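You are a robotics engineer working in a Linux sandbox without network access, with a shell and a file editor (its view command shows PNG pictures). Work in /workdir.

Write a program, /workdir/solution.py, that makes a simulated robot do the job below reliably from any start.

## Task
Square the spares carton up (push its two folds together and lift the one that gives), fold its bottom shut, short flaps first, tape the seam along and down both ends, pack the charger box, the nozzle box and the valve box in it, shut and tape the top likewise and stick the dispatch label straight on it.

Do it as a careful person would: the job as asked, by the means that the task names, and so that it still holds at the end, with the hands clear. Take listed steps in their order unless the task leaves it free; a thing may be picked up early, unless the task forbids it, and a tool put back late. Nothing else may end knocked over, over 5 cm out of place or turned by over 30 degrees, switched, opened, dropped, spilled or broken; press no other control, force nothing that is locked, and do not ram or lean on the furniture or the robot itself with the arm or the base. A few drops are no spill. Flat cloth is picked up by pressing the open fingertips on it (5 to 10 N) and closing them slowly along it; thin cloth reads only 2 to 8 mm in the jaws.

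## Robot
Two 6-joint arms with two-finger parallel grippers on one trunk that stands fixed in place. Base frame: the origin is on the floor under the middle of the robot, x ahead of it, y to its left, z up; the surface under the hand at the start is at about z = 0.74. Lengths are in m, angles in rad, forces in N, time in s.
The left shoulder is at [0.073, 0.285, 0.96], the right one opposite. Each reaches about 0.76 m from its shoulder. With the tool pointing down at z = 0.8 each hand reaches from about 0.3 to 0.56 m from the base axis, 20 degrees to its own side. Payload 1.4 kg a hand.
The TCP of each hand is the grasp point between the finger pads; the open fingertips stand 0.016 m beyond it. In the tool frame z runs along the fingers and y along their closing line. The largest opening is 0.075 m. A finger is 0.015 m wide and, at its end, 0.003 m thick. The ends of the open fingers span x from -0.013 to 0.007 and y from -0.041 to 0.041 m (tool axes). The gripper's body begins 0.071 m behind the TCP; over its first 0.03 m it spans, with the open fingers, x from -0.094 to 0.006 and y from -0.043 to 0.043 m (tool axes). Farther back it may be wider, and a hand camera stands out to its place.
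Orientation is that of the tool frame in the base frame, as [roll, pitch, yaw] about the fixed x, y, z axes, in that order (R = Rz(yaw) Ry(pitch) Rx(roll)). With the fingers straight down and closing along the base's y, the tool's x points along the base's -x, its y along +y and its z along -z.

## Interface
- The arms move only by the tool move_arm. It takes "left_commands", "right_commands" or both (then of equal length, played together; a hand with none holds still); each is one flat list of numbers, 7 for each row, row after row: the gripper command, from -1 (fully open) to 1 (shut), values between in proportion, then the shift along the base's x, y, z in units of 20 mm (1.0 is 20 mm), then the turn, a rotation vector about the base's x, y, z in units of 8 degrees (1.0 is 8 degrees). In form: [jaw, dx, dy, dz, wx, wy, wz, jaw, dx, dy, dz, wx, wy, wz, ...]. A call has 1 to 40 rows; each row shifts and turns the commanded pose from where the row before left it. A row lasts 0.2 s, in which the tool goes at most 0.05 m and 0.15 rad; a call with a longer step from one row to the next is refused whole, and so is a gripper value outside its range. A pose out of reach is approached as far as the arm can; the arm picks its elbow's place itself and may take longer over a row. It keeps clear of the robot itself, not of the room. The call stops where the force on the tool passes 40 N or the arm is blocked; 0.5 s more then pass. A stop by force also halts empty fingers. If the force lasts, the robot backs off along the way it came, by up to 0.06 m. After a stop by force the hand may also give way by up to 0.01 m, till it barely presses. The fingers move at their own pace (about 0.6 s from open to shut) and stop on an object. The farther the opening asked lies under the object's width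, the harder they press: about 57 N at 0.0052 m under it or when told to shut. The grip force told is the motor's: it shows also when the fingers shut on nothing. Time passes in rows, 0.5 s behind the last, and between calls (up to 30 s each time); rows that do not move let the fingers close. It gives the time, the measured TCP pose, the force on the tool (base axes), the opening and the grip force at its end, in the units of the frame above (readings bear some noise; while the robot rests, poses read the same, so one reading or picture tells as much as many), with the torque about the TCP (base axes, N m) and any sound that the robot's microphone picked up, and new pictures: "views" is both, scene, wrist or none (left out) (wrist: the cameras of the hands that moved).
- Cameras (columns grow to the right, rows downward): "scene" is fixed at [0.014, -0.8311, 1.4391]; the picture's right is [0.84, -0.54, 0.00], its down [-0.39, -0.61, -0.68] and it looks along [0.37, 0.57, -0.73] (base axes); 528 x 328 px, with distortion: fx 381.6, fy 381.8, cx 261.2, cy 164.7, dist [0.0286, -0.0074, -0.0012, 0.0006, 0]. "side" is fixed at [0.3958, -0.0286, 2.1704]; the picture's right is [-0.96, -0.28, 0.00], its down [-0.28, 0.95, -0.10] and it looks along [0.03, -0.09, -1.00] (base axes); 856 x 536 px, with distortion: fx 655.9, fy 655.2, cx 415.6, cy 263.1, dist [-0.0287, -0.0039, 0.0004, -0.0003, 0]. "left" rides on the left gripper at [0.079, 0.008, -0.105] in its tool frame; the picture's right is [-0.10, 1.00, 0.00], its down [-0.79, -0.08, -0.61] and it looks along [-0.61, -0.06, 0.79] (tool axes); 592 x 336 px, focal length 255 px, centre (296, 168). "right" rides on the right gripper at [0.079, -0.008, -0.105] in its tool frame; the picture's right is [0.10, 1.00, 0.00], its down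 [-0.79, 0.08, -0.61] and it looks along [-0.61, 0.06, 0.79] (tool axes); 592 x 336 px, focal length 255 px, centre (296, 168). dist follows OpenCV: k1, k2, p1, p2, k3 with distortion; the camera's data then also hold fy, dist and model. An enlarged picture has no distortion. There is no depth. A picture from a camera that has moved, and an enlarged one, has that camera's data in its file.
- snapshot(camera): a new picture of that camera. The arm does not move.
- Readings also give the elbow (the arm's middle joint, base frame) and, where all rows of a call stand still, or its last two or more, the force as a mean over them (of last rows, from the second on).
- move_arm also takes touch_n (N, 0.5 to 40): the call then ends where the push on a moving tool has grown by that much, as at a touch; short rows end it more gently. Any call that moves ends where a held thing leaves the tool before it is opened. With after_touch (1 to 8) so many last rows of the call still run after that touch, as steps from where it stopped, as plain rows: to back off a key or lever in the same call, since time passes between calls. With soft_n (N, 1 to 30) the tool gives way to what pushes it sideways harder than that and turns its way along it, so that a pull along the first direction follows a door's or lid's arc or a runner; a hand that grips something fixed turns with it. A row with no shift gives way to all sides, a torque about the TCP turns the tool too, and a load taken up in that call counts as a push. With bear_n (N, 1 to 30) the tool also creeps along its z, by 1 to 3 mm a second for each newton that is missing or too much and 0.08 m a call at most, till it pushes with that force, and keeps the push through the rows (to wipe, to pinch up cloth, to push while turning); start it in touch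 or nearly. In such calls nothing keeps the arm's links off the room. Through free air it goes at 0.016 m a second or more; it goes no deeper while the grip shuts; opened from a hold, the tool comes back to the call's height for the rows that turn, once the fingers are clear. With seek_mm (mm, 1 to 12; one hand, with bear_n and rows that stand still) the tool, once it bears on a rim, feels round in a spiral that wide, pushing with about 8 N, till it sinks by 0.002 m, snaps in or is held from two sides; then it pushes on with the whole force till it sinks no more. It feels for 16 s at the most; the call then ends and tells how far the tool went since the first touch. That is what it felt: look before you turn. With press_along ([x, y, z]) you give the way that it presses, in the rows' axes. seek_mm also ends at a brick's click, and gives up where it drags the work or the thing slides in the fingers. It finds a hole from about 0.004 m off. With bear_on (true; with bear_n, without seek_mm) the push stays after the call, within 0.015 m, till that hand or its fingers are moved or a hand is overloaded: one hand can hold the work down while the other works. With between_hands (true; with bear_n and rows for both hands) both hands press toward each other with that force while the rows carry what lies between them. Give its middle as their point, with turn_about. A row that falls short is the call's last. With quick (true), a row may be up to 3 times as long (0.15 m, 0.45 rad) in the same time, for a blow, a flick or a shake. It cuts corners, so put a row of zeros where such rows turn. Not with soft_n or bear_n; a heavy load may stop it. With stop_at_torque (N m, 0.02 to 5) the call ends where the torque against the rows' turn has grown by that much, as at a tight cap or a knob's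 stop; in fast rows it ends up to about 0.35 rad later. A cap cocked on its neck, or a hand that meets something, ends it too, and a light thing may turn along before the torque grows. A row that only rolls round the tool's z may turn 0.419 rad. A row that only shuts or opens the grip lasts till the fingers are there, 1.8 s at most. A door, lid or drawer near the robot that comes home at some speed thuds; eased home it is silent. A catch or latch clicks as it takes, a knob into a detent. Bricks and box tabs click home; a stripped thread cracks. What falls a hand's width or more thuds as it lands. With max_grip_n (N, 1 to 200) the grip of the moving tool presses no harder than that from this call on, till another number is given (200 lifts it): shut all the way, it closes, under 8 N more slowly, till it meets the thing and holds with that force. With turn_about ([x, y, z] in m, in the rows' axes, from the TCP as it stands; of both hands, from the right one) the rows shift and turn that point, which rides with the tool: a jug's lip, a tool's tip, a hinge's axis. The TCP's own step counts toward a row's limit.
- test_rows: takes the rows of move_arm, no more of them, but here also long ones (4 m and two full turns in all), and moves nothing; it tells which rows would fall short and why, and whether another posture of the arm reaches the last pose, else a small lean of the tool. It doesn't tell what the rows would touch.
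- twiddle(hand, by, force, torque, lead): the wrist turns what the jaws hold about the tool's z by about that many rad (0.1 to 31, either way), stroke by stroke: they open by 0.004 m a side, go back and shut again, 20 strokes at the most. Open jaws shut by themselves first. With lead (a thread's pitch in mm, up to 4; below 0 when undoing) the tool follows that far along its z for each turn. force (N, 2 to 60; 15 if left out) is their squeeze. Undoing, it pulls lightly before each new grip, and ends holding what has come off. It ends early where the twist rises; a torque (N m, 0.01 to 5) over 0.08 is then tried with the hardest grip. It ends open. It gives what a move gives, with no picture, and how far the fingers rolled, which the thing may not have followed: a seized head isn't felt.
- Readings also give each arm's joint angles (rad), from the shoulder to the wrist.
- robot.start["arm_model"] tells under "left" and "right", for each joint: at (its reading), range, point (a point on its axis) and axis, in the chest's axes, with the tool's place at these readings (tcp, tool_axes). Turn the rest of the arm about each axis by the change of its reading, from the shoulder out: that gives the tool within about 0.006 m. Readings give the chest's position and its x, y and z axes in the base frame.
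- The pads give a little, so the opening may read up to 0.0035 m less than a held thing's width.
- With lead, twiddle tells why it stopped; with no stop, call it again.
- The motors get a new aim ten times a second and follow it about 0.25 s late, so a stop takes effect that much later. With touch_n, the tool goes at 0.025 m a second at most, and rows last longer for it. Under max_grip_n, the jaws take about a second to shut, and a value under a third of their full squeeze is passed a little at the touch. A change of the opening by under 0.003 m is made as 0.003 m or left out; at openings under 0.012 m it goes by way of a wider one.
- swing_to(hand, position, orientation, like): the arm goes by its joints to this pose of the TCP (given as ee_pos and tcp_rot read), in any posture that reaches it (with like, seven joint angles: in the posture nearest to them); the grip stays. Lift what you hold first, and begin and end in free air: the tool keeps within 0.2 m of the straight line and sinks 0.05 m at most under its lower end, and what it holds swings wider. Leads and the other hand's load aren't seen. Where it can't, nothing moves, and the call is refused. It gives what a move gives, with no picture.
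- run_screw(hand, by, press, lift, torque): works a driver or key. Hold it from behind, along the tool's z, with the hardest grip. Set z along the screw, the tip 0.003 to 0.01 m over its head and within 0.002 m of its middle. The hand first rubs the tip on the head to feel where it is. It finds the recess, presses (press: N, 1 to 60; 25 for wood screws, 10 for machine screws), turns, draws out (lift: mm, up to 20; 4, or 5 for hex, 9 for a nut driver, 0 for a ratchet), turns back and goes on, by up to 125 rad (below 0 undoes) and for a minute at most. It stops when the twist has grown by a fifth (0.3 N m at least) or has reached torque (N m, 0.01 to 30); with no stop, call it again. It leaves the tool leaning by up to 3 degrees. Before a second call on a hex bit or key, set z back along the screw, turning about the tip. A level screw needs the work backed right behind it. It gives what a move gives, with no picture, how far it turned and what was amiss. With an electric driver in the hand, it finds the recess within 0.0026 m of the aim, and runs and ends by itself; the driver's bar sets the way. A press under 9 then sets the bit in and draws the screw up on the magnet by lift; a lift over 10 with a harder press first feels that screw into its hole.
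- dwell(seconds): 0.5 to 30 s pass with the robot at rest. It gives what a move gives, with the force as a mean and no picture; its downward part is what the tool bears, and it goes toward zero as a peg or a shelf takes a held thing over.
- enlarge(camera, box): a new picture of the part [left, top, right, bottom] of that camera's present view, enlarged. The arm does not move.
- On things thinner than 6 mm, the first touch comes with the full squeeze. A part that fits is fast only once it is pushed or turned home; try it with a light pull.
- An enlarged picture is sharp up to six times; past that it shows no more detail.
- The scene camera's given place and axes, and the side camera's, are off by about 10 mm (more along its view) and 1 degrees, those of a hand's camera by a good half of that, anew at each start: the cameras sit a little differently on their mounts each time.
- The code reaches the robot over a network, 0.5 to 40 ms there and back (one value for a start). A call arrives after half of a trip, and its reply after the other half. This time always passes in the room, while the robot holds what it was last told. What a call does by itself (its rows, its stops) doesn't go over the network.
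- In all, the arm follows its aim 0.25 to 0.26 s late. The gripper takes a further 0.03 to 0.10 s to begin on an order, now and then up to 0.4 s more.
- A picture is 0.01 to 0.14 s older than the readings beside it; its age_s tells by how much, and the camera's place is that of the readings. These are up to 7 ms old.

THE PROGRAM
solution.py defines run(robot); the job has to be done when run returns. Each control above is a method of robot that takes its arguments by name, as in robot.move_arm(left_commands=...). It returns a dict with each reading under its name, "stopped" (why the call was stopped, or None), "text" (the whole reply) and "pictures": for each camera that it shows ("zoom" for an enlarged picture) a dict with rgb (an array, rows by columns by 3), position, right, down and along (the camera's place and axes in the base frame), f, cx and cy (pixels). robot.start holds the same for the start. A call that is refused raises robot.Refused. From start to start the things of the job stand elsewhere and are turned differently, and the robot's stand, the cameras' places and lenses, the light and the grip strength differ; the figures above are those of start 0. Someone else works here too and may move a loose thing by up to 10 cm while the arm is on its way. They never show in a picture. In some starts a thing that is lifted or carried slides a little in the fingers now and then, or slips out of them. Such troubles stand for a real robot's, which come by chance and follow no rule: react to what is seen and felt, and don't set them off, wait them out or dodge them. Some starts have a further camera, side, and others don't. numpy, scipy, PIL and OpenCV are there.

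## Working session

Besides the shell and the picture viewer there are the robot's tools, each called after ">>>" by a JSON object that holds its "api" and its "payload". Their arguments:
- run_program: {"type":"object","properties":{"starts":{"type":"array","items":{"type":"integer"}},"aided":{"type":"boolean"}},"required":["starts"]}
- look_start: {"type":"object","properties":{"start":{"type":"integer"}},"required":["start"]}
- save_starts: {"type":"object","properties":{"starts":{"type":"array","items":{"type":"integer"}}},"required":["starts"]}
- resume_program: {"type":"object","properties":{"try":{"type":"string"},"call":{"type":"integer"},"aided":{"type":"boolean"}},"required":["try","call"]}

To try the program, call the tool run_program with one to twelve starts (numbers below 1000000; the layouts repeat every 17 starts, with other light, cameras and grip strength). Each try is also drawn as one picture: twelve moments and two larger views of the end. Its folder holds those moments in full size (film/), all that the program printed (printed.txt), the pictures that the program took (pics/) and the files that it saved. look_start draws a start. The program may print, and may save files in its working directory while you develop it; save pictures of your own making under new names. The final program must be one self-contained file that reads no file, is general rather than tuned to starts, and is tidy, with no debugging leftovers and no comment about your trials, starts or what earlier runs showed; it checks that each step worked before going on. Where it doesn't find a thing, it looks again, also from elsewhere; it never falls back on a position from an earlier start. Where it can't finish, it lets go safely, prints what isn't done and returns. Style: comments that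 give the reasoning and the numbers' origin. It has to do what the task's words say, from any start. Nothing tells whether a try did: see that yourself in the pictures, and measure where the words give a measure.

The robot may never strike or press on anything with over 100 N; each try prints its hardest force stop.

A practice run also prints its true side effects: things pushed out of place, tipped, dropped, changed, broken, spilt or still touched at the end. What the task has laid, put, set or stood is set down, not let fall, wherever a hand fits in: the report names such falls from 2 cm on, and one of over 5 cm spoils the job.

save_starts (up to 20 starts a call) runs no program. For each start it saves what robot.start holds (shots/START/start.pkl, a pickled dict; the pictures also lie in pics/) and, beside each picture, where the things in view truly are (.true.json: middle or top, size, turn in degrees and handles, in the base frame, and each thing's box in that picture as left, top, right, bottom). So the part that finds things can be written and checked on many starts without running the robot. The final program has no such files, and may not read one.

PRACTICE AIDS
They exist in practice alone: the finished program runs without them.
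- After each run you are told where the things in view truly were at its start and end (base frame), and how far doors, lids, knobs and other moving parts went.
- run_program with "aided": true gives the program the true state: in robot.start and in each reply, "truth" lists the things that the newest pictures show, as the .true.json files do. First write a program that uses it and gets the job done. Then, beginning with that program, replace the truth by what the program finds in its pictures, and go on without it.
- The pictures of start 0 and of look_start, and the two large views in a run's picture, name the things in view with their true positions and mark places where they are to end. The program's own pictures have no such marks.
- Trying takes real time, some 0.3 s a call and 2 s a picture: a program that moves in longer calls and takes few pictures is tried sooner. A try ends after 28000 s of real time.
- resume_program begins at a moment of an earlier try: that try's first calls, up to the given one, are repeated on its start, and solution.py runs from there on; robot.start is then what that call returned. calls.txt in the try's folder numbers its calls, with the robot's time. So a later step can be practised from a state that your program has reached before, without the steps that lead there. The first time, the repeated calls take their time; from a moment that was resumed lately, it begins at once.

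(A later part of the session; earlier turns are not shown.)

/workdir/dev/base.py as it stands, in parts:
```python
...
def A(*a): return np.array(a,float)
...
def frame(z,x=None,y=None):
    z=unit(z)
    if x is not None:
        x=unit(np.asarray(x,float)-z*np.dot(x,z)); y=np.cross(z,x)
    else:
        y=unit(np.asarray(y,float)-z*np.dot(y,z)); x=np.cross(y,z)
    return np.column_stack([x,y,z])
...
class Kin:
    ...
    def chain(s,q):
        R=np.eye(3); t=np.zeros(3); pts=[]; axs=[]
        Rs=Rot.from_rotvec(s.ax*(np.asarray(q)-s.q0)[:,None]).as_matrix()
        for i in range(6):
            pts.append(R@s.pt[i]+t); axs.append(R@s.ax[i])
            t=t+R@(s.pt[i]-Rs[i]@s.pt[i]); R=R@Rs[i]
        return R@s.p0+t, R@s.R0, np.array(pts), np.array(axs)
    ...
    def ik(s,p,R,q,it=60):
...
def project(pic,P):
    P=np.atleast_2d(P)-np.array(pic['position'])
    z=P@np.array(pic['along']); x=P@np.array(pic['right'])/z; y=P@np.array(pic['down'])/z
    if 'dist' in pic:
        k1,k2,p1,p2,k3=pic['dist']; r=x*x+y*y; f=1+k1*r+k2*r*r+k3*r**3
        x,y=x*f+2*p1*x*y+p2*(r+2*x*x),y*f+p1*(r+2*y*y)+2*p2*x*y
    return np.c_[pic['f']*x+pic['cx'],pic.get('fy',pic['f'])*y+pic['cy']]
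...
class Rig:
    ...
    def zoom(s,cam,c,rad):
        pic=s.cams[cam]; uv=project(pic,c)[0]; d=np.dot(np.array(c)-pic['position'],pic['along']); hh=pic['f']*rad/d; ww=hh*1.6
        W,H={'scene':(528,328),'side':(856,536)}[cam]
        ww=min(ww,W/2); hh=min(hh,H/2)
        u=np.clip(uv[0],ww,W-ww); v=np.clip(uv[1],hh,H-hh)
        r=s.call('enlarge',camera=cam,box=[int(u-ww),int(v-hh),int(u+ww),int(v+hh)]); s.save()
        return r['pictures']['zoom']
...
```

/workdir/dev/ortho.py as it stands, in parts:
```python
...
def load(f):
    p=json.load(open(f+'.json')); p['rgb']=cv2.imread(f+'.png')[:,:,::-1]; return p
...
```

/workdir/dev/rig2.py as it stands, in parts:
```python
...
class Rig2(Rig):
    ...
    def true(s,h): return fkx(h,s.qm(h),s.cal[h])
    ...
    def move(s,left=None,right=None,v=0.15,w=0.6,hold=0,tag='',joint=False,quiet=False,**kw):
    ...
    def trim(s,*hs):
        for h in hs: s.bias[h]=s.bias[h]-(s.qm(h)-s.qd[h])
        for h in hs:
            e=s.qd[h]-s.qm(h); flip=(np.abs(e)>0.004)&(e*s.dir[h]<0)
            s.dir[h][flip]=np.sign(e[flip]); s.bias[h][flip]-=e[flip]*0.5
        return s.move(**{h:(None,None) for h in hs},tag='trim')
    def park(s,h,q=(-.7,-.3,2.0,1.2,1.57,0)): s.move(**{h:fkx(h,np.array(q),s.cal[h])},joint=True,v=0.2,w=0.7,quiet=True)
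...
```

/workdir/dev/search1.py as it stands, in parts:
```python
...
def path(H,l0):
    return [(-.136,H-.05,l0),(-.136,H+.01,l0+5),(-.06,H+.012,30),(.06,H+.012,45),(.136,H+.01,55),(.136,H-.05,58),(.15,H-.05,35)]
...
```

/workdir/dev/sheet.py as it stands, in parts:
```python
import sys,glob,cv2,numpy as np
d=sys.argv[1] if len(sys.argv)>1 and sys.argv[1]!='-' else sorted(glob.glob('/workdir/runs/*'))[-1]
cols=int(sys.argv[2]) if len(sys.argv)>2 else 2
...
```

>>> {"api": "resume_program", "payload": {"try": "runs/019_start10", "call": 88, "aided": true}}

```text
start 10: the program ran to its end; ended at 153 s after 17 calls; force stops 0; side effects: spares carton back is still touched; picture: runs/022_start10/film.png
truly, at the start (base frame, m): spares carton middle [0.445, -0.135, 0.742], turned -90.0 degrees; charger box middle [0.581, 0.213, 0.76], turned -68.0 degrees; spares carton inside top [0.4, -0.135, 0.828], turned -90.0 degrees; nozzle box middle [0.454, 0.089, 0.756], turned -167.0 degrees; valve box middle [0.403, 0.227, 0.758], turned -20.0 degrees; dispatch label middle [0.58, 0.07, 0.815], turned -90.0 degrees; spares carton front bottom flap middle [0.351, -0.135, 0.742], turned to 0.0 degrees (shut 90.0, open 0.0); spares carton left bottom flap middle [0.355, -0.1, 0.749], turned to 0.0 degrees (shut 90.0, open 0.0); spares carton back bottom flap middle [0.351, -0.305, 0.752], turned to 0.0 degrees (shut 90.0, open 0.0); spares carton left wall middle [0.445, -0.1, 0.749], turned to 2.0 degrees (shut 90.0, open 0.0); spares carton back wall middle [0.445, -0.305, 0.752], turned to 178.0 degrees (shut 90.0, open 0.0); spares carton front top flap middle [0.539, -0.135, 0.742], turned to 0.0 degrees (shut 90.0, open 0.0); spares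 carton left top flap middle [0.535, -0.1, 0.749], turned to 0.0 degrees (shut 90.0, open 0.0); spares carton back top flap middle [0.539, -0.305, 0.752], turned to 0.0 degrees (shut 90.0, open 0.0); label feeder middle [0.606, 0.07, 0.777], turned -90.0 degrees; red tape gun middle [0.479, -0.576, 0.769], turned 10.0 degrees
truly, at the end (base frame, m): spares carton middle [0.445, -0.183, 0.742], turned -110.0 degrees; charger box middle [0.581, 0.213, 0.76], turned -68.0 degrees; spares carton inside top [0.403, -0.167, 0.828], turned -110.0 degrees; nozzle box middle [0.454, 0.089, 0.756], turned -167.0 degrees; valve box middle [0.403, 0.227, 0.758], turned -20.0 degrees; dispatch label middle [0.58, 0.07, 0.815], turned -90.0 degrees; spares carton back wall middle [0.401, -0.301, 0.859], turned to 138.2 degrees (shut 90.0, open 0.0); spares carton back bottom flap middle [0.313, -0.269, 0.859], turned to 0.2 degrees (shut 90.0, open 0.0); spares carton back top flap middle [0.489, -0.334, 0.86], turned to -0.8 degrees (shut 90.0, open 0.0); spares carton right bottom flap middle [0.296, -0.325, 0.798], turned to -0.9 degrees (shut 90.0, open 0.0); spares carton right top flap middle [0.465, -0.387, 0.799], turned to 0.4 degrees (shut 90.0, open 0.0); spares carton left wall middle [0.465, -0.129, 0.802], turned to 41.8 degrees (shut 90.0, open 0.0); label feeder middle [0.606, 0.07, 0.777], turned -90.0 degrees; spares carton left bottom flap middle [0.381, -0.098, 0.801], turned to 1.2 degrees (shut 90.0, open 0.0); spares carton left top flap middle [0.55, -0.16, 0.802], turned to 0.2 degrees (shut 90.0, open 0.0); spares carton front bottom flap middle [0.357, -0.15, 0.742], turned to 0.8 degrees (shut 90.0, open 0.0)
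truly, parts that move: spares carton front bottom flap turns from 90 (shut) to 0 (open) degrees: 0 at the start, 0 to 1.3 on the way, 0.8 at the end; spares carton left bottom flap turns from 90 (shut) to 0 (open) degrees: 0 at the start, 0 to 1.3 on the way, 1.2 at the end; spares carton back bottom flap turns from 90 (shut) to 0 (open) degrees: 0 at the start, 0 to 0.2 on the way, 0.2 at the end; spares carton left wall turns from 90 (shut) to 0 (open) degrees: 2 at the start, 2 to 115.3 on the way, 41.8 at the end; spares carton back wall turns from 90 (shut) to 0 (open) degrees: 178 at the start, 64.7 to 178 on the way, 138.2 at the end; spares carton front top flap turns from 90 (shut) to 0 (open) degrees: 0 at the start, 0 to 1.2 on the way, 1.2 at the end; spares carton left top flap turns from 90 (shut) to 0 (open) degrees: 0 at the start, 0 to 1.2 on the way, 0.2 at the end; spares carton back top flap turns from 90 (shut) to 0 (open) degrees: 0 at the start, -1.2 to 0 on the way, -0.8 at the end
```

```bash
cd /workdir; dev/l 2 150
```

```text
/workdir/runs/022_start10 4
[90 140s]  l [0.456 0.023 0.927] err [ -4   3 -19] deg [1.2 3.1 1.3] F [ 3 -2 -2] w74.9 q [ 0.49  0.34  2.45 -1.    0.94 -1.41]
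[90 140s]  r [ 0.428 -0.347  0.94 ] err [ 3  8 -8] deg [ 1.3 -0.3 -1.4] F [ 0 -2  2] w74.9 q [-0.62  0.4   2.4  -0.75  0.29  1.26]
[91 142s]  l [0.457 0.002 0.836] err [ -2   3 -10] deg [1.  1.8 1.5] F [-2  2  3] w74.9 q [ 0.55  0.77  2.39 -1.4   1.   -1.4 ]
[91 142s]  r [ 0.433 -0.334  0.869] err [ 7  1 21] deg [-0.5 -6.3  0.4] F [-4 -2 12] w74.9 q [-0.58  0.78  2.41 -1.37  0.28  1.39]
[92 143s]  l [ 0.451 -0.034  0.846] err [-6 -5  0] deg [-0.2  0.2 -0.3] F [-4  9  5] w74.5 q [ 0.63  0.78  2.33 -1.39  1.05 -1.38]
[92 143s]  r [ 0.436 -0.305  0.871] err [ 8  2 23] deg [-1.4 -8.7 -0.2] F [-2 -9 12] w74.9 q [-0.5   0.81  2.46 -1.59  0.38  1.48]
[94 143s] T grip c:[0.444, -0.168, 0.742] y-94 t0 lw:88.7 rw:88.7 lbf:1.3 ltf:1.2 rtf:-0.1 rbf:-0.9 bw:91.3 btf:-1.2 bbf:0.0 fbf:1.2
[95 146s]  l [ 0.474 -0.065  0.94 ] err [ -9 -13   4] deg [-1.3 -1.6 -2.1] F [-5  3 -2] w74.9 q [ 0.52  0.62  1.45  0.36  0.57 -1.38]
[95 146s]  r [ 0.387 -0.297  0.946] err [ 4 17  2] deg [ 1.3 -3.4  0.5] F [-1 -1  0] w74.9 q [-0.51 -0.02  2.45  0.2   0.68  1.4 ]
[97 146s] T 45 c:[0.447, -0.204, 0.784] y-114 t20 lw:115.2 lbf:1.3 rw:115.2 bw:64.8 ltf:1.2 rbf:-0.9 bbf:0.0 rtf:-0.1 btf:-1.1 fbf:1.2 ftf:1.2
[97 146s] WARN {'left J4', 'left reach'}
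[98 149s]  l [ 0.463 -0.064  0.887] err [-24 -11 -13] deg [ -8.2 -10.7  -2.4] F [-5  2 -1] w74.9 q [ 0.5   1.27  0.38  1.4   0.44 -1.42]
[98 149s]  r [ 0.407 -0.301  0.93 ] err [14 16 21] deg [ 1.3 -6.1 -1.4] F [-3  0  7] w74.9 q [-0.46  0.4   1.92  1.02  0.76  1.44]
[100 149s] T 90 c:[0.447, -0.194, 0.744] y-112 t2 bw:107.0 lbf:1.3 lw:73.0 rw:73.0 bbf:0.2 btf:-0.9 rbf:-0.9 rtf:-0.1 ltf:1.2 fbf:0.9
[100 149s] WARN {'left J4', 'left reach'}
[101 151s]  l [ 0.462 -0.064  0.865] err [-25 -11  -8] deg [-7.7 -8.9 -2.3] F [-2  0 -1] w74.9 q [ 0.5   1.36  0.3   1.43  0.43 -1.42]
[101 151s]  r [ 0.414 -0.298  0.931] err [22 19 49] deg [  4.8 -10.4  -1.9] F [-4 -1 20] w74.5 q [-0.47  0.42  1.94  0.96  0.67  1.41]
[102 151s] T  c:[0.447, -0.194, 0.745] y-112 t4 lbf:1.3 lw:75.9 bw:104.1 rw:75.9 bbf:0.2 btf:-0.9 rbf:-0.9 ltf:1.2 rtf:-0.1 fbf:0.9
[102 151s] WARN {'left J4', 'left reach'}
[103 153s]  l [ 0.504 -0.009  0.849] err [  1  -1 -24] deg [ -5.2 -16.4  -0.8] F [-5  1  1] w74.9 q [ 0.39  1.32  0.4   1.4   0.52 -1.57]
[103 153s]  r [ 0.381 -0.352  0.883] err [ 5 11  1] deg [-1.1 -2.5 -0.8] F [-2  3  2] w74.9 q [-0.62  0.55  1.88  1.07  0.88  1.25]
[105 153s] T stand c:[0.445, -0.183, 0.742] y-110 t0 bw:138.2 rw:41.8 bbf:0.2 btf:-0.8 rbf:-0.9 rtf:0.4 lw:41.8 lbf:1.2 ltf:0.2
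```

View /workdir/pics/sheet.png

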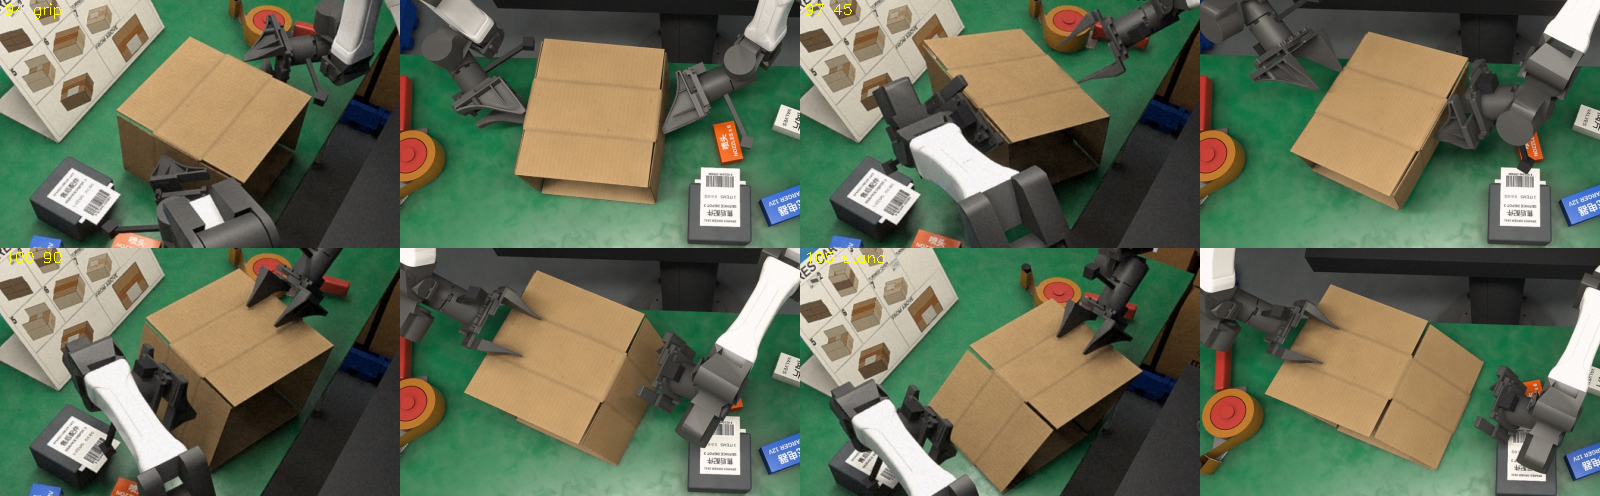

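```bash
cd /workdir; ls runs/022_start10/pics | head -30; python3 - <<'E'
import cv2,glob,numpy as np
fs=sorted(glob.glob('/workdir/runs/022_start10/pics/*zoom.png'))[:2]
a,b=[cv2.imread(f) for f in fs]; print(a.shape,b.shape)
a=a[:int(a.shape[0]*.6),int(a.shape[1]*.45):]; b=b[:int(b.shape[0]*.8),:int(b.shape[1]*.55)]
a=cv2.resize(a,None,fx=450/a.shape[0],fy=450/a.shape[0],interpolation=cv2.INTER_CUBIC); b=cv2.resize(b,None,fx=450/b.shape[0],fy=450/b.shape[0],interpolation=cv2.INTER_CUBIC)
im=np.hstack([a[:450],b[:450]]); im=(255*(im/255.)**0.65).astype(np.uint8)
cv2.imwrite('/workdir/pics/a.png',im)
E
```

```text
113_zoom.json
113_zoom.png
119_zoom.json
119_zoom.png
120_zoom.json
120_zoom.png
122_zoom.json
122_zoom.png
123_zoom.json
123_zoom.png
125_zoom.json
125_zoom.png
126_zoom.json
126_zoom.png
129_side.json
129_side.png
131_zoom.json
131_zoom.png
132_zoom.json
132_zoom.png
(328, 528, 3) (328, 528, 3)
```

View /workdir/pics/a.png

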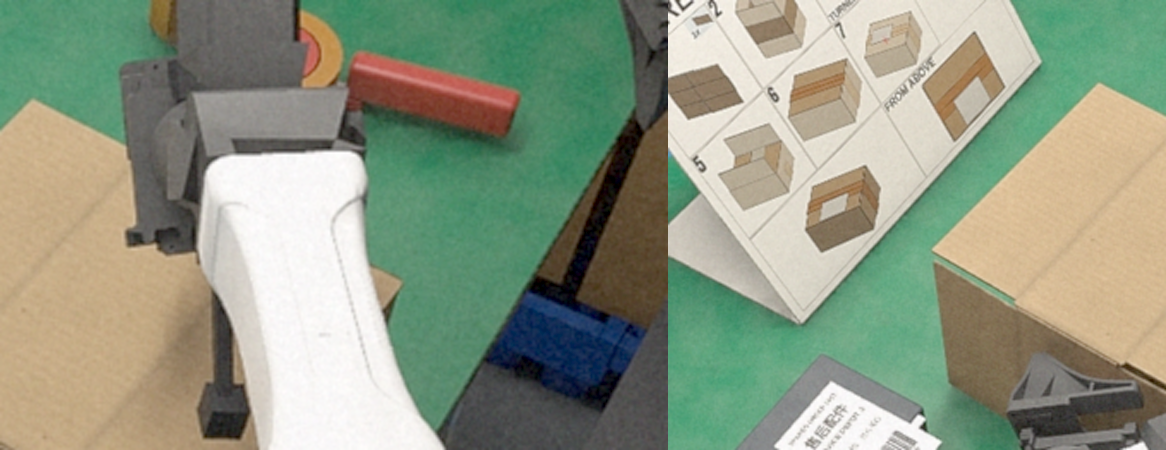

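```bash
cd /workdir; python3 - <<'E'
import cv2,glob,numpy as np
a,b=[cv2.imread(f'/workdir/runs/022_start10/pics/{n}_zoom.png') for n in(119,120)]; print(a.shape,b.shape)
a=a[:int(a.shape[0]*.6),int(a.shape[1]*.5):]; b=b[:int(b.shape[0]*.75),:int(b.shape[1]*.5)]
a=cv2.resize(a,None,fx=400/a.shape[0],fy=400/a.shape[0],interpolation=cv2.INTER_CUBIC); b=cv2.resize(b,None,fx=400/b.shape[0],fy=400/b.shape[0],interpolation=cv2.INTER_CUBIC)
im=np.hstack([a[:400],b[:400]]); im=(255*(im/255.)**0.65).astype(np.uint8)
cv2.imwrite('/workdir/pics/a.png',im)
E
```

```text
(328, 528, 3) (537, 856, 3)
```

View /workdir/pics/a.png

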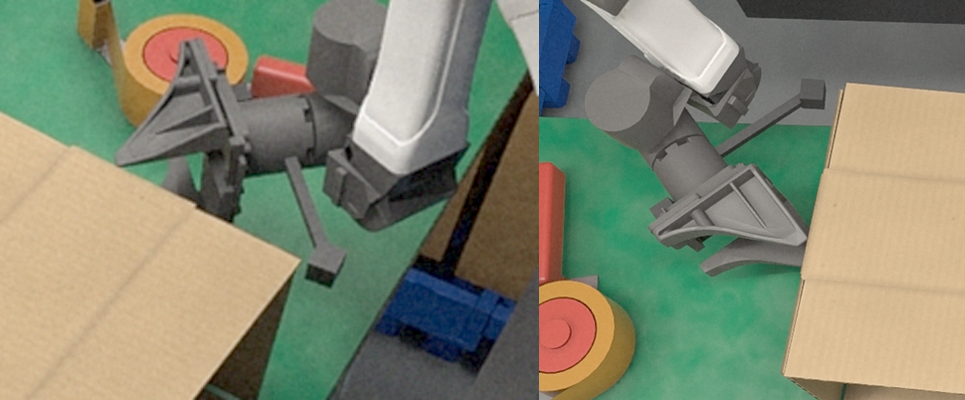

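```bash
cd /workdir; cat > dev/t1.py <<'E'
import sys; sys.path.insert(0,'/workdir/dev')
from rig2 import *
for n in(90,91,92,95):
    st=pickle.load(open(f'/workdir/runs/022_start10/state_{n}.pkl','rb'))
    q=kin.ik('right',*st['cmd']['right'])[0]
    print(n,'qd',st['qd']['right'],'cmd',q); 
    if n==91: print(kin.chain('right',q)[2])
E
python3 dev/t1.py; tail -18 runs/022_start10/calls.txt | cut -c1-200 | head -8
```

```text
90 qd [-0.645  0.352  2.335 -0.486  0.26   1.089] cmd [-0.639  0.365  2.348 -0.503  0.243  1.105]
91 qd [-0.594  0.753  2.402 -1.063  0.301  1.202] cmd [-0.588  0.766  2.399 -1.08   0.318  1.218]
[[ 0.06  -0.3    0.96 ]
 [ 0.077 -0.311  0.96 ]
 [ 0.229 -0.413  1.15 ]
 [ 0.274 -0.443  0.904]
 [ 0.328 -0.479  0.868]
 [ 0.328 -0.479  0.868]]
92 qd [-0.514  0.773  2.465 -1.263  0.371  1.326] cmd [-0.485  0.789  2.486 -1.27   0.339  1.342]
95 qd [-0.557  0.006  2.375  0.36   0.705  1.308] cmd [-0.531  0.019  2.366  0.392  0.673  1.324]
88 135.1 s enlarge
89 136.4 s move_arm
90 139.8 s move_arm
91 141.5 s move_arm
92 143.0 s move_arm
93 143.1 s enlarge
94 143.1 s enlarge
95 146.4 s move_arm
```

```bash
cd /workdir; cat > solution.py <<'E'
import sys; sys.path.insert(0,'/workdir/dev')
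from rig2 import *
def run(robot):
    g=Rig2(robot,10); out=[]
    g.park('left')
    for i,(x,jaw) in enumerate(((-Z,-1),(-Z,1),(Y,-1))):
        R=frame(X,x=x); p=A(0.52,-0.3,0.98)
        g.move(right=(p,R,jaw),joint=True,hold=4); g.trim('right')
        pic=g.zoom('side',p-X*0.1,0.14); out.append((pic,g.true('right')))
    pickle.dump(out,open('hand.pkl','wb'))
E
```

```text
(no output)
```

>>> {"api": "run_program", "payload": {"starts": [10], "aided": true}}

```text
start 10: the program ran to its end; ended at 14 s after 10 calls; force stops 0; side effects: none; picture: runs/023_start10/film.png
truly, at the start (base frame, m): spares carton middle [0.445, -0.135, 0.742], turned -90.0 degrees; charger box middle [0.581, 0.213, 0.76], turned -68.0 degrees; spares carton inside top [0.4, -0.135, 0.828], turned -90.0 degrees; nozzle box middle [0.454, 0.089, 0.756], turned -167.0 degrees; valve box middle [0.403, 0.227, 0.758], turned -20.0 degrees; dispatch label middle [0.58, 0.07, 0.815], turned -90.0 degrees; spares carton front bottom flap middle [0.351, -0.135, 0.742], turned to 0.0 degrees (shut 90.0, open 0.0); spares carton left bottom flap middle [0.355, -0.1, 0.749], turned to 0.0 degrees (shut 90.0, open 0.0); spares carton back bottom flap middle [0.351, -0.305, 0.752], turned to 0.0 degrees (shut 90.0, open 0.0); spares carton left wall middle [0.445, -0.1, 0.749], turned to 2.0 degrees (shut 90.0, open 0.0); spares carton back wall middle [0.445, -0.305, 0.752], turned to 178.0 degrees (shut 90.0, open 0.0); spares carton front top flap middle [0.539, -0.135, 0.742], turned to 0.0 degrees (shut 90.0, open 0.0); spares carton left top flap middle [0.535, -0.1, 0.749], turned to 0.0 degrees (shut 90.0, open 0.0); spares carton back top flap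 middle [0.539, -0.305, 0.752], turned to 0.0 degrees (shut 90.0, open 0.0); label feeder middle [0.606, 0.07, 0.777], turned -90.0 degrees; red tape gun middle [0.479, -0.576, 0.769], turned 10.0 degrees
truly, at the end (base frame, m): spares carton middle [0.445, -0.135, 0.742], turned -90.0 degrees; charger box middle [0.581, 0.213, 0.76], turned -68.0 degrees; spares carton inside top [0.4, -0.135, 0.828], turned -90.0 degrees; nozzle box middle [0.454, 0.089, 0.756], turned -167.0 degrees; valve box middle [0.403, 0.227, 0.758], turned -20.0 degrees; dispatch label middle [0.58, 0.07, 0.815], turned -90.0 degrees; spares carton back top flap middle [0.539, -0.305, 0.752], turned to 0.0 degrees (shut 90.0, open 0.0); spares carton back wall middle [0.445, -0.305, 0.752], turned to 178.0 degrees (shut 90.0, open 0.0); spares carton back bottom flap middle [0.351, -0.305, 0.752], turned to 0.0 degrees (shut 90.0, open 0.0); spares carton front top flap middle [0.539, -0.135, 0.742], turned to 0.0 degrees (shut 90.0, open 0.0); spares carton left top flap middle [0.535, -0.1, 0.749], turned to 0.0 degrees (shut 90.0, open 0.0); spares carton left wall middle [0.445, -0.1, 0.749], turned to 2.0 degrees (shut 90.0, open 0.0); spares carton front bottom flap middle [0.351, -0.135, 0.742], turned to 0.0 degrees (shut 90.0, open 0.0); red tape gun middle [0.479, -0.576, 0.769], turned 10.0 degrees; carton leaflet middle [0.839, -0.25, 0.873], turned -90.0 degrees; spares carton left bottom flap middle [0.355, -0.1, 0.749], turned to 0.0 degrees (shut 90.0, open 0.0)
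truly, parts that move: spares carton front bottom flap turns from 90 (shut) to 0 (open) degrees: 0 at the start, 0 to 0 on the way, 0 at the end; spares carton left bottom flap turns from 90 (shut) to 0 (open) degrees: 0 at the start, 0 to 0 on the way, 0 at the end; spares carton back bottom flap turns from 90 (shut) to 0 (open) degrees: 0 at the start, 0 to 0 on the way, 0 at the end; spares carton left wall turns from 90 (shut) to 0 (open) degrees: 2 at the start, 2 to 2 on the way, 2 at the end; spares carton back wall turns from 90 (shut) to 0 (open) degrees: 178 at the start, 178 to 178 on the way, 178 at the end; spares carton front top flap turns from 90 (shut) to 0 (open) degrees: 0 at the start, 0 to 0 on the way, 0 at the end; spares carton left top flap turns from 90 (shut) to 0 (open) degrees: 0 at the start, 0 to 0 on the way, 0 at the end; spares carton back top flap turns from 90 (shut) to 0 (open) degrees: 0 at the start, 0 to 0 on the way, 0 at the end
```

```bash
cd /workdir; cat > dev/t1.py <<'E'
import sys; sys.path.insert(0,'/workdir/dev')
from rig2 import *
import glob
out=pickle.load(open(sorted(glob.glob('/workdir/runs/*'))[-1]+'/hand.pkl','rb')); ims=[]
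for i,(pic,(p,R)) in enumerate(out):
    ax=R[:,1] if i<2 else R[:,0]; o=p-R[:,0]*(0.044 if i<2 else 0)
    zz,aa=np.meshgrid(np.arange(-.28,.04,.00065),np.arange(-.13,.13,.00065))
    P=o+zz[...,None]*R[:,2]+aa[...,None]*ax
    uv=project(pic,P.reshape(-1,3)).reshape(*zz.shape,2).astype(np.float32)
    im=cv2.remap(np.asarray(pic['rgb'])[:,:,::-1],uv[...,0],uv[...,1],cv2.INTER_CUBIC); im=(255*(im/255.)**0.65).astype(np.uint8).copy()
    for v in range(-280,40,40): k=int((v/1e3+.28)/.00065); cv2.line(im,(k,0),(k,999),(0,255,255),1); cv2.putText(im,str(v),(k+2,12),0,.4,(0,0,255))
    for v in range(-120,130,40): k=int((v/1e3+.13)/.00065); cv2.line(im,(0,k),(999,k),(0,255,255),1); cv2.putText(im,str(v),(2,k-2),0,.4,(0,0,255))
    ims.append(im)
cv2.imwrite('/workdir/pics/a.png',np.hstack(ims))
E
python3 dev/t1.py
```

```text
(no output)
```

View /workdir/pics/a.png

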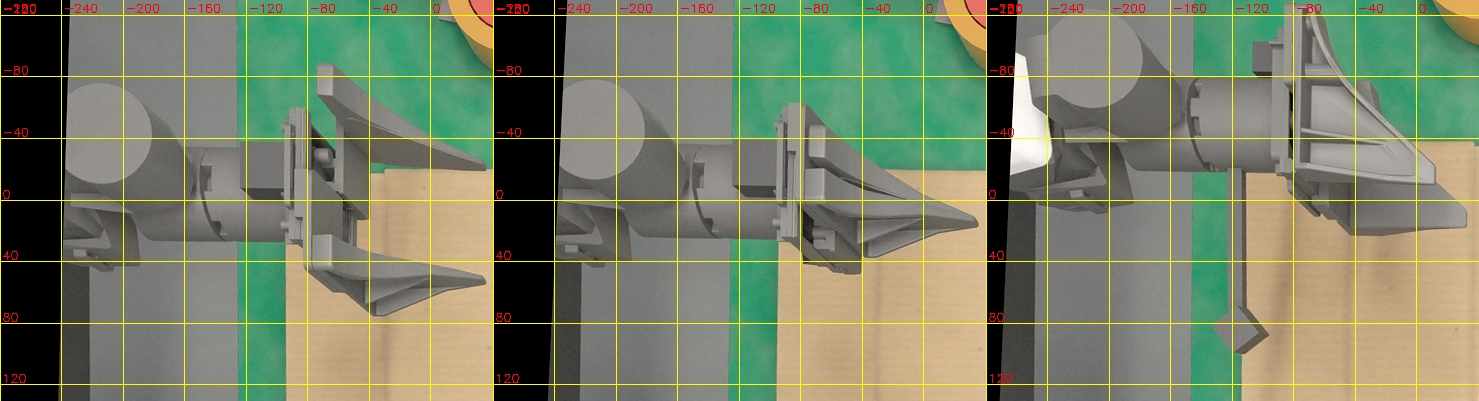

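```bash
cd /workdir; ls; ls dev; cat dev/base.py; cat dev/l
```

```text
dev
pics
runs
shots
solution.py
start0
__pycache__
base.py
cal.pkl
calfit.py
calfit2.py
camfit.py
fiterr.py
fitkin.py
kin.py
l
layouts.py
ortho.py
rig2.py
search1.py
search2.py
sheet.py
t1.py
import numpy as np, json, time, os, sys, pickle
import cv2
from scipy.spatial.transform import Rotation as Rot
np.set_printoptions(precision=3, suppress=True, linewidth=200)
TABLE=0.74
D=np.deg2rad
def A(*a): return np.array(a,float)
def unit(v): v=np.asarray(v,float); return v/np.linalg.norm(v)
def rot(axis,ang): return Rot.from_rotvec(unit(axis)*ang).as_matrix()
def rv(R): return Rot.from_matrix(R).as_rotvec()
X,Y,Z=np.eye(3)
def frame(z,x=None,y=None):
    z=unit(z)
    if x is not None:
        x=unit(np.asarray(x,float)-z*np.dot(x,z)); y=np.cross(z,x)
    else:
        y=unit(np.asarray(y,float)-z*np.dot(y,z)); x=np.cross(y,z)
    return np.column_stack([x,y,z])
DOWN=frame(-Z,x=-X)
TIP=0.016
J=[0,1,3,4,5,6]
class Kin:
    def __init__(s,m,chest=(0,0,0.96)):
        c=np.array(chest)
        s.q0=np.array(m['at'])[J]; s.lim=np.array(m['range'])[J]
        s.pt=np.array(m['point'])[J]+c; s.ax=np.array([unit(a) for a in np.array(m['axis'])[J]])
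        s.p0=np.array(m['tcp'])+c; s.R0=Rot.from_matrix(np.array(m['tool_axes']).T).as_matrix()
    def chain(s,q):
        R=np.eye(3); t=np.zeros(3); pts=[]; axs=[]
        Rs=Rot.from_rotvec(s.ax*(np.asarray(q)-s.q0)[:,None]).as_matrix()
        for i in range(6):
            pts.append(R@s.pt[i]+t); axs.append(R@s.ax[i])
            t=t+R@(s.pt[i]-Rs[i]@s.pt[i]); R=R@Rs[i]
        return R@s.p0+t, R@s.R0, np.array(pts), np.array(axs)
    def fk(s,q): return s.chain(q)[:2]
    def ik(s,p,R,q,it=60):
        q=np.array(q,float)
        for _ in range(it):
            pp,RR,pts,axs=s.chain(q)
            e=np.r_[p-pp,0.2*rv(R@RR.T)]
            if np.linalg.norm(e)<1e-4: break
            Jm=np.vstack([np.cross(axs,pp-pts).T,0.2*axs.T])
            dq=Jm.T@np.linalg.solve(Jm@Jm.T+1e-4*np.eye(6),e)
            dq*=min(1,0.4/np.abs(dq).max())
            q=np.clip(q+dq,s.lim[:,0],s.lim[:,1])
        return q,np.linalg.norm(e)
    def margin(s,q): return np.minimum(q-s.lim[:,0],s.lim[:,1]-q)
def project(pic,P):
    P=np.atleast_2d(P)-np.array(pic['position'])
    z=P@np.array(pic['along']); x=P@np.array(pic['right'])/z; y=P@np.array(pic['down'])/z
    if 'dist' in pic:
        k1,k2,p1,p2,k3=pic['dist']; r=x*x+y*y; f=1+k1*r+k2*r*r+k3*r**3
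        x,y=x*f+2*p1*x*y+p2*(r+2*x*x),y*f+p1*(r+2*y*y)+2*p2*x*y
    return np.c_[pic['f']*x+pic['cx'],pic.get('fy',pic['f'])*y+pic['cy']]
def onplane(pic,uv,z):
    uv=np.atleast_2d(uv).astype(float)
    d=np.outer((uv[:,0]-pic['cx'])/pic['f'],pic['right'])+np.outer((uv[:,1]-pic['cy'])/pic.get('fy',pic['f']),pic['down'])+np.array(pic['along'])
    o=np.array(pic['position']); return o+d*((z-o[2])/d[:,2])[:,None]
class Rig:
    def __init__(s,robot,state=None):
        s.robot=robot; s.r=robot.start; s.n=0; s.logf=open('log.txt','w'); s.t0=time.time()
        s.cmd={h:s.pose(h) for h in ('left','right')}
        s.jaw={h:-1.0 for h in s.cmd}; s.mem={}
        s.cams={k:{a:b for a,b in v.items() if a!='rgb'} for k,v in robot.start['pictures'].items()}
        s.model=robot.start.get('arm_model')
        if state:
            st=pickle.load(open(state,'rb')); s.__dict__.update(st)
        s.kin={h:Kin(s.model[h]) for h in s.cmd}
    def save(s):
        pickle.dump({k:getattr(s,k) for k in('cmd','jaw','mem','cams','model','n')},open(f'state_{s.n}.pkl','wb'))
    def log(s,*a):
        print(f'[{s.n} {s.r["time_s"]:.0f}s]',*a,file=s.logf); s.logf.flush()
    def call(s,name,**kw):
        r=getattr(s.robot,name)(**kw); s.n+=1
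        if 'left_ee_pos' in r: s.r=r
        s.last=r
        if name in("snapshot","dwell") and hasattr(s,"des"): s.save()
        return r
    def pose(s,h): return np.array(s.r[h+'_ee_pos']),Rot.from_euler('xyz',s.r[h+'_tcp_rot']).as_matrix()
    def q(s,h): return np.array(s.r[h+'_joint angles'])[J]
    def show(s,h,tag=''):
        p,R=s.pose(h); c,C=s.cmd[h]
        s.log(tag,h[0],'p',p,'err mm',np.round((p-c)*1e3,1),'deg',np.round(np.degrees(rv(R@C.T)),1),'F',np.array(s.r[h+'_ft_force']),'w',s.r[h+'_gripper_width'],'q',np.round(s.q(h),2))
    def move(s,left=None,right=None,v=0.15,w=0.6,hold=0,tag='',**kw):
        """each of left/right: a waypoint (p,R[,jaw]) or a list of them; None entries keep the value"""
        way={h:(x if isinstance(x,list) else [x]) for h,x in(('left',left),('right',right)) if x is not None}
        n=max(len(x) for x in way.values()); rows={h:[] for h in way}; path={h:[] for h in way}
        cur={h:s.cmd[h] for h in way}; jaw=dict(s.jaw)
        for i in range(n):
            seg={}; k=1
            for h,x in way.items():
                t=x[min(i,len(x)-1)]
                p=cur[h][0] if t[0] is None else np.array(t[0],float); R=cur[h][1] if t[1] is None else t[1]
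                if len(t)>2 and t[2] is not None: jaw[h]=t[2]
                seg[h]=(p-cur[h][0],rv(R@cur[h][1].T))
                k=max(k,int(np.ceil(max(np.linalg.norm(seg[h][0])/min(v*.2,.049),np.linalg.norm(seg[h][1])/min(w*.2,.148))-1e-6)))
            for h in way:
                for j in range(k):
                    rows[h].append([jaw[h],*(seg[h][0]/k/0.02),*(seg[h][1]/k/D(8))])
                    cur[h]=(cur[h][0]+seg[h][0]/k,Rot.from_rotvec(seg[h][1]/k).as_matrix()@cur[h][1]); path[h].append(cur[h])
        for h in way:
            for j in range(hold): rows[h].append([jaw[h]]+[0]*6); path[h].append(cur[h])
        m=len(next(iter(rows.values())))
        for a in range(0,m,40):
            r=s.call('move_arm',**{h+'_commands':[float(x) for row in rows[h][a:a+40] for x in row] for h in way},**kw)
            for h in way:
                s.cmd[h]=path[h][min(a+40,m)-1]; s.jaw[h]=rows[h][min(a+40,m)-1][0]
            extra=[l for l in r['text'].split('\n') if not l.startswith(('left_','right_','time_s','chest','left joints','right joints'))]
            if extra: s.log('TEXT',extra)
            if r['stopped']:
                s.log('STOP',r['stopped'])
                for h in way: s.cmd[h]=s.pose(h)
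                break
        for h in way: s.show(h,tag)
        s.save()
        return r
    def swing(s,h,p,R,like=None):
        kw={} if like is None else dict(like=[float(x) for x in np.insert(like,2,0)])
        r=s.call('swing_to',hand=h,position=[float(x) for x in p],orientation=[float(x) for x in Rot.from_matrix(R).as_euler('xyz')],**kw)
        s.cmd[h]=(np.array(p,float),R); s.show(h,'swing'); s.save(); return r
    def zoom(s,cam,c,rad):
        pic=s.cams[cam]; uv=project(pic,c)[0]; d=np.dot(np.array(c)-pic['position'],pic['along']); hh=pic['f']*rad/d; ww=hh*1.6
        W,H={'scene':(528,328),'side':(856,536)}[cam]
        ww=min(ww,W/2); hh=min(hh,H/2)
        u=np.clip(uv[0],ww,W-ww); v=np.clip(uv[1],hh,H-hh)
        r=s.call('enlarge',camera=cam,box=[int(u-ww),int(v-hh),int(u+ww),int(v+hh)]); s.save()
        return r['pictures']['zoom']
    def shot(s,name,c,rad=0.22,cams=('scene','side')):
        ims=[]
        for cam in cams:
            if cam in('left','right'): im=s.call('snapshot',camera=cam)['pictures'][cam]['rgb']; s.save()
            else: im=s.zoom(cam,c,rad)['rgb']
            ims.append(cv2.resize(np.asarray(im),(400,248),interpolation=cv2.INTER_AREA))
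        im=np.hstack(ims)[:,:,::-1].copy(); cv2.putText(im,f'{s.n} {name}',(4,14),0,0.5,(0,255,255),1)
        cv2.imwrite(f'shot_{s.n:03d}.png',im)
        s.truth(name)
    def things(s):
        return {t['name'].replace('spares carton','c'):t for t in (s.last if hasattr(s,'last') else s.robot.start).get('truth') or []}
    def truth(s,tag=''):
        T=s.things()
        if not T: return
        o=[]
        for n,t in T.items():
            if n in('c','red tape gun'): o.append(f"{n}:{t['centre']} y{t['yaw']:.0f} t{t['tilt']}")
            elif 'now' in t: o.append(''.join(w[0] for w in n.split()[1:])+f":{t['now']:.1f}")
        s.log('T',tag,' '.join(o))
        json.dump(T,open(f'truth_{s.n}.json','w'))
def tipose(tip,R): return (np.asarray(tip,float)-R[:,2]*TIP,R)
#!/bin/bash
d=$(ls -d /workdir/runs/* | tail -1); python3 /workdir/dev/sheet.py $d ${1:-2}; cut -c1-${2:-260} $d/log.txt
```

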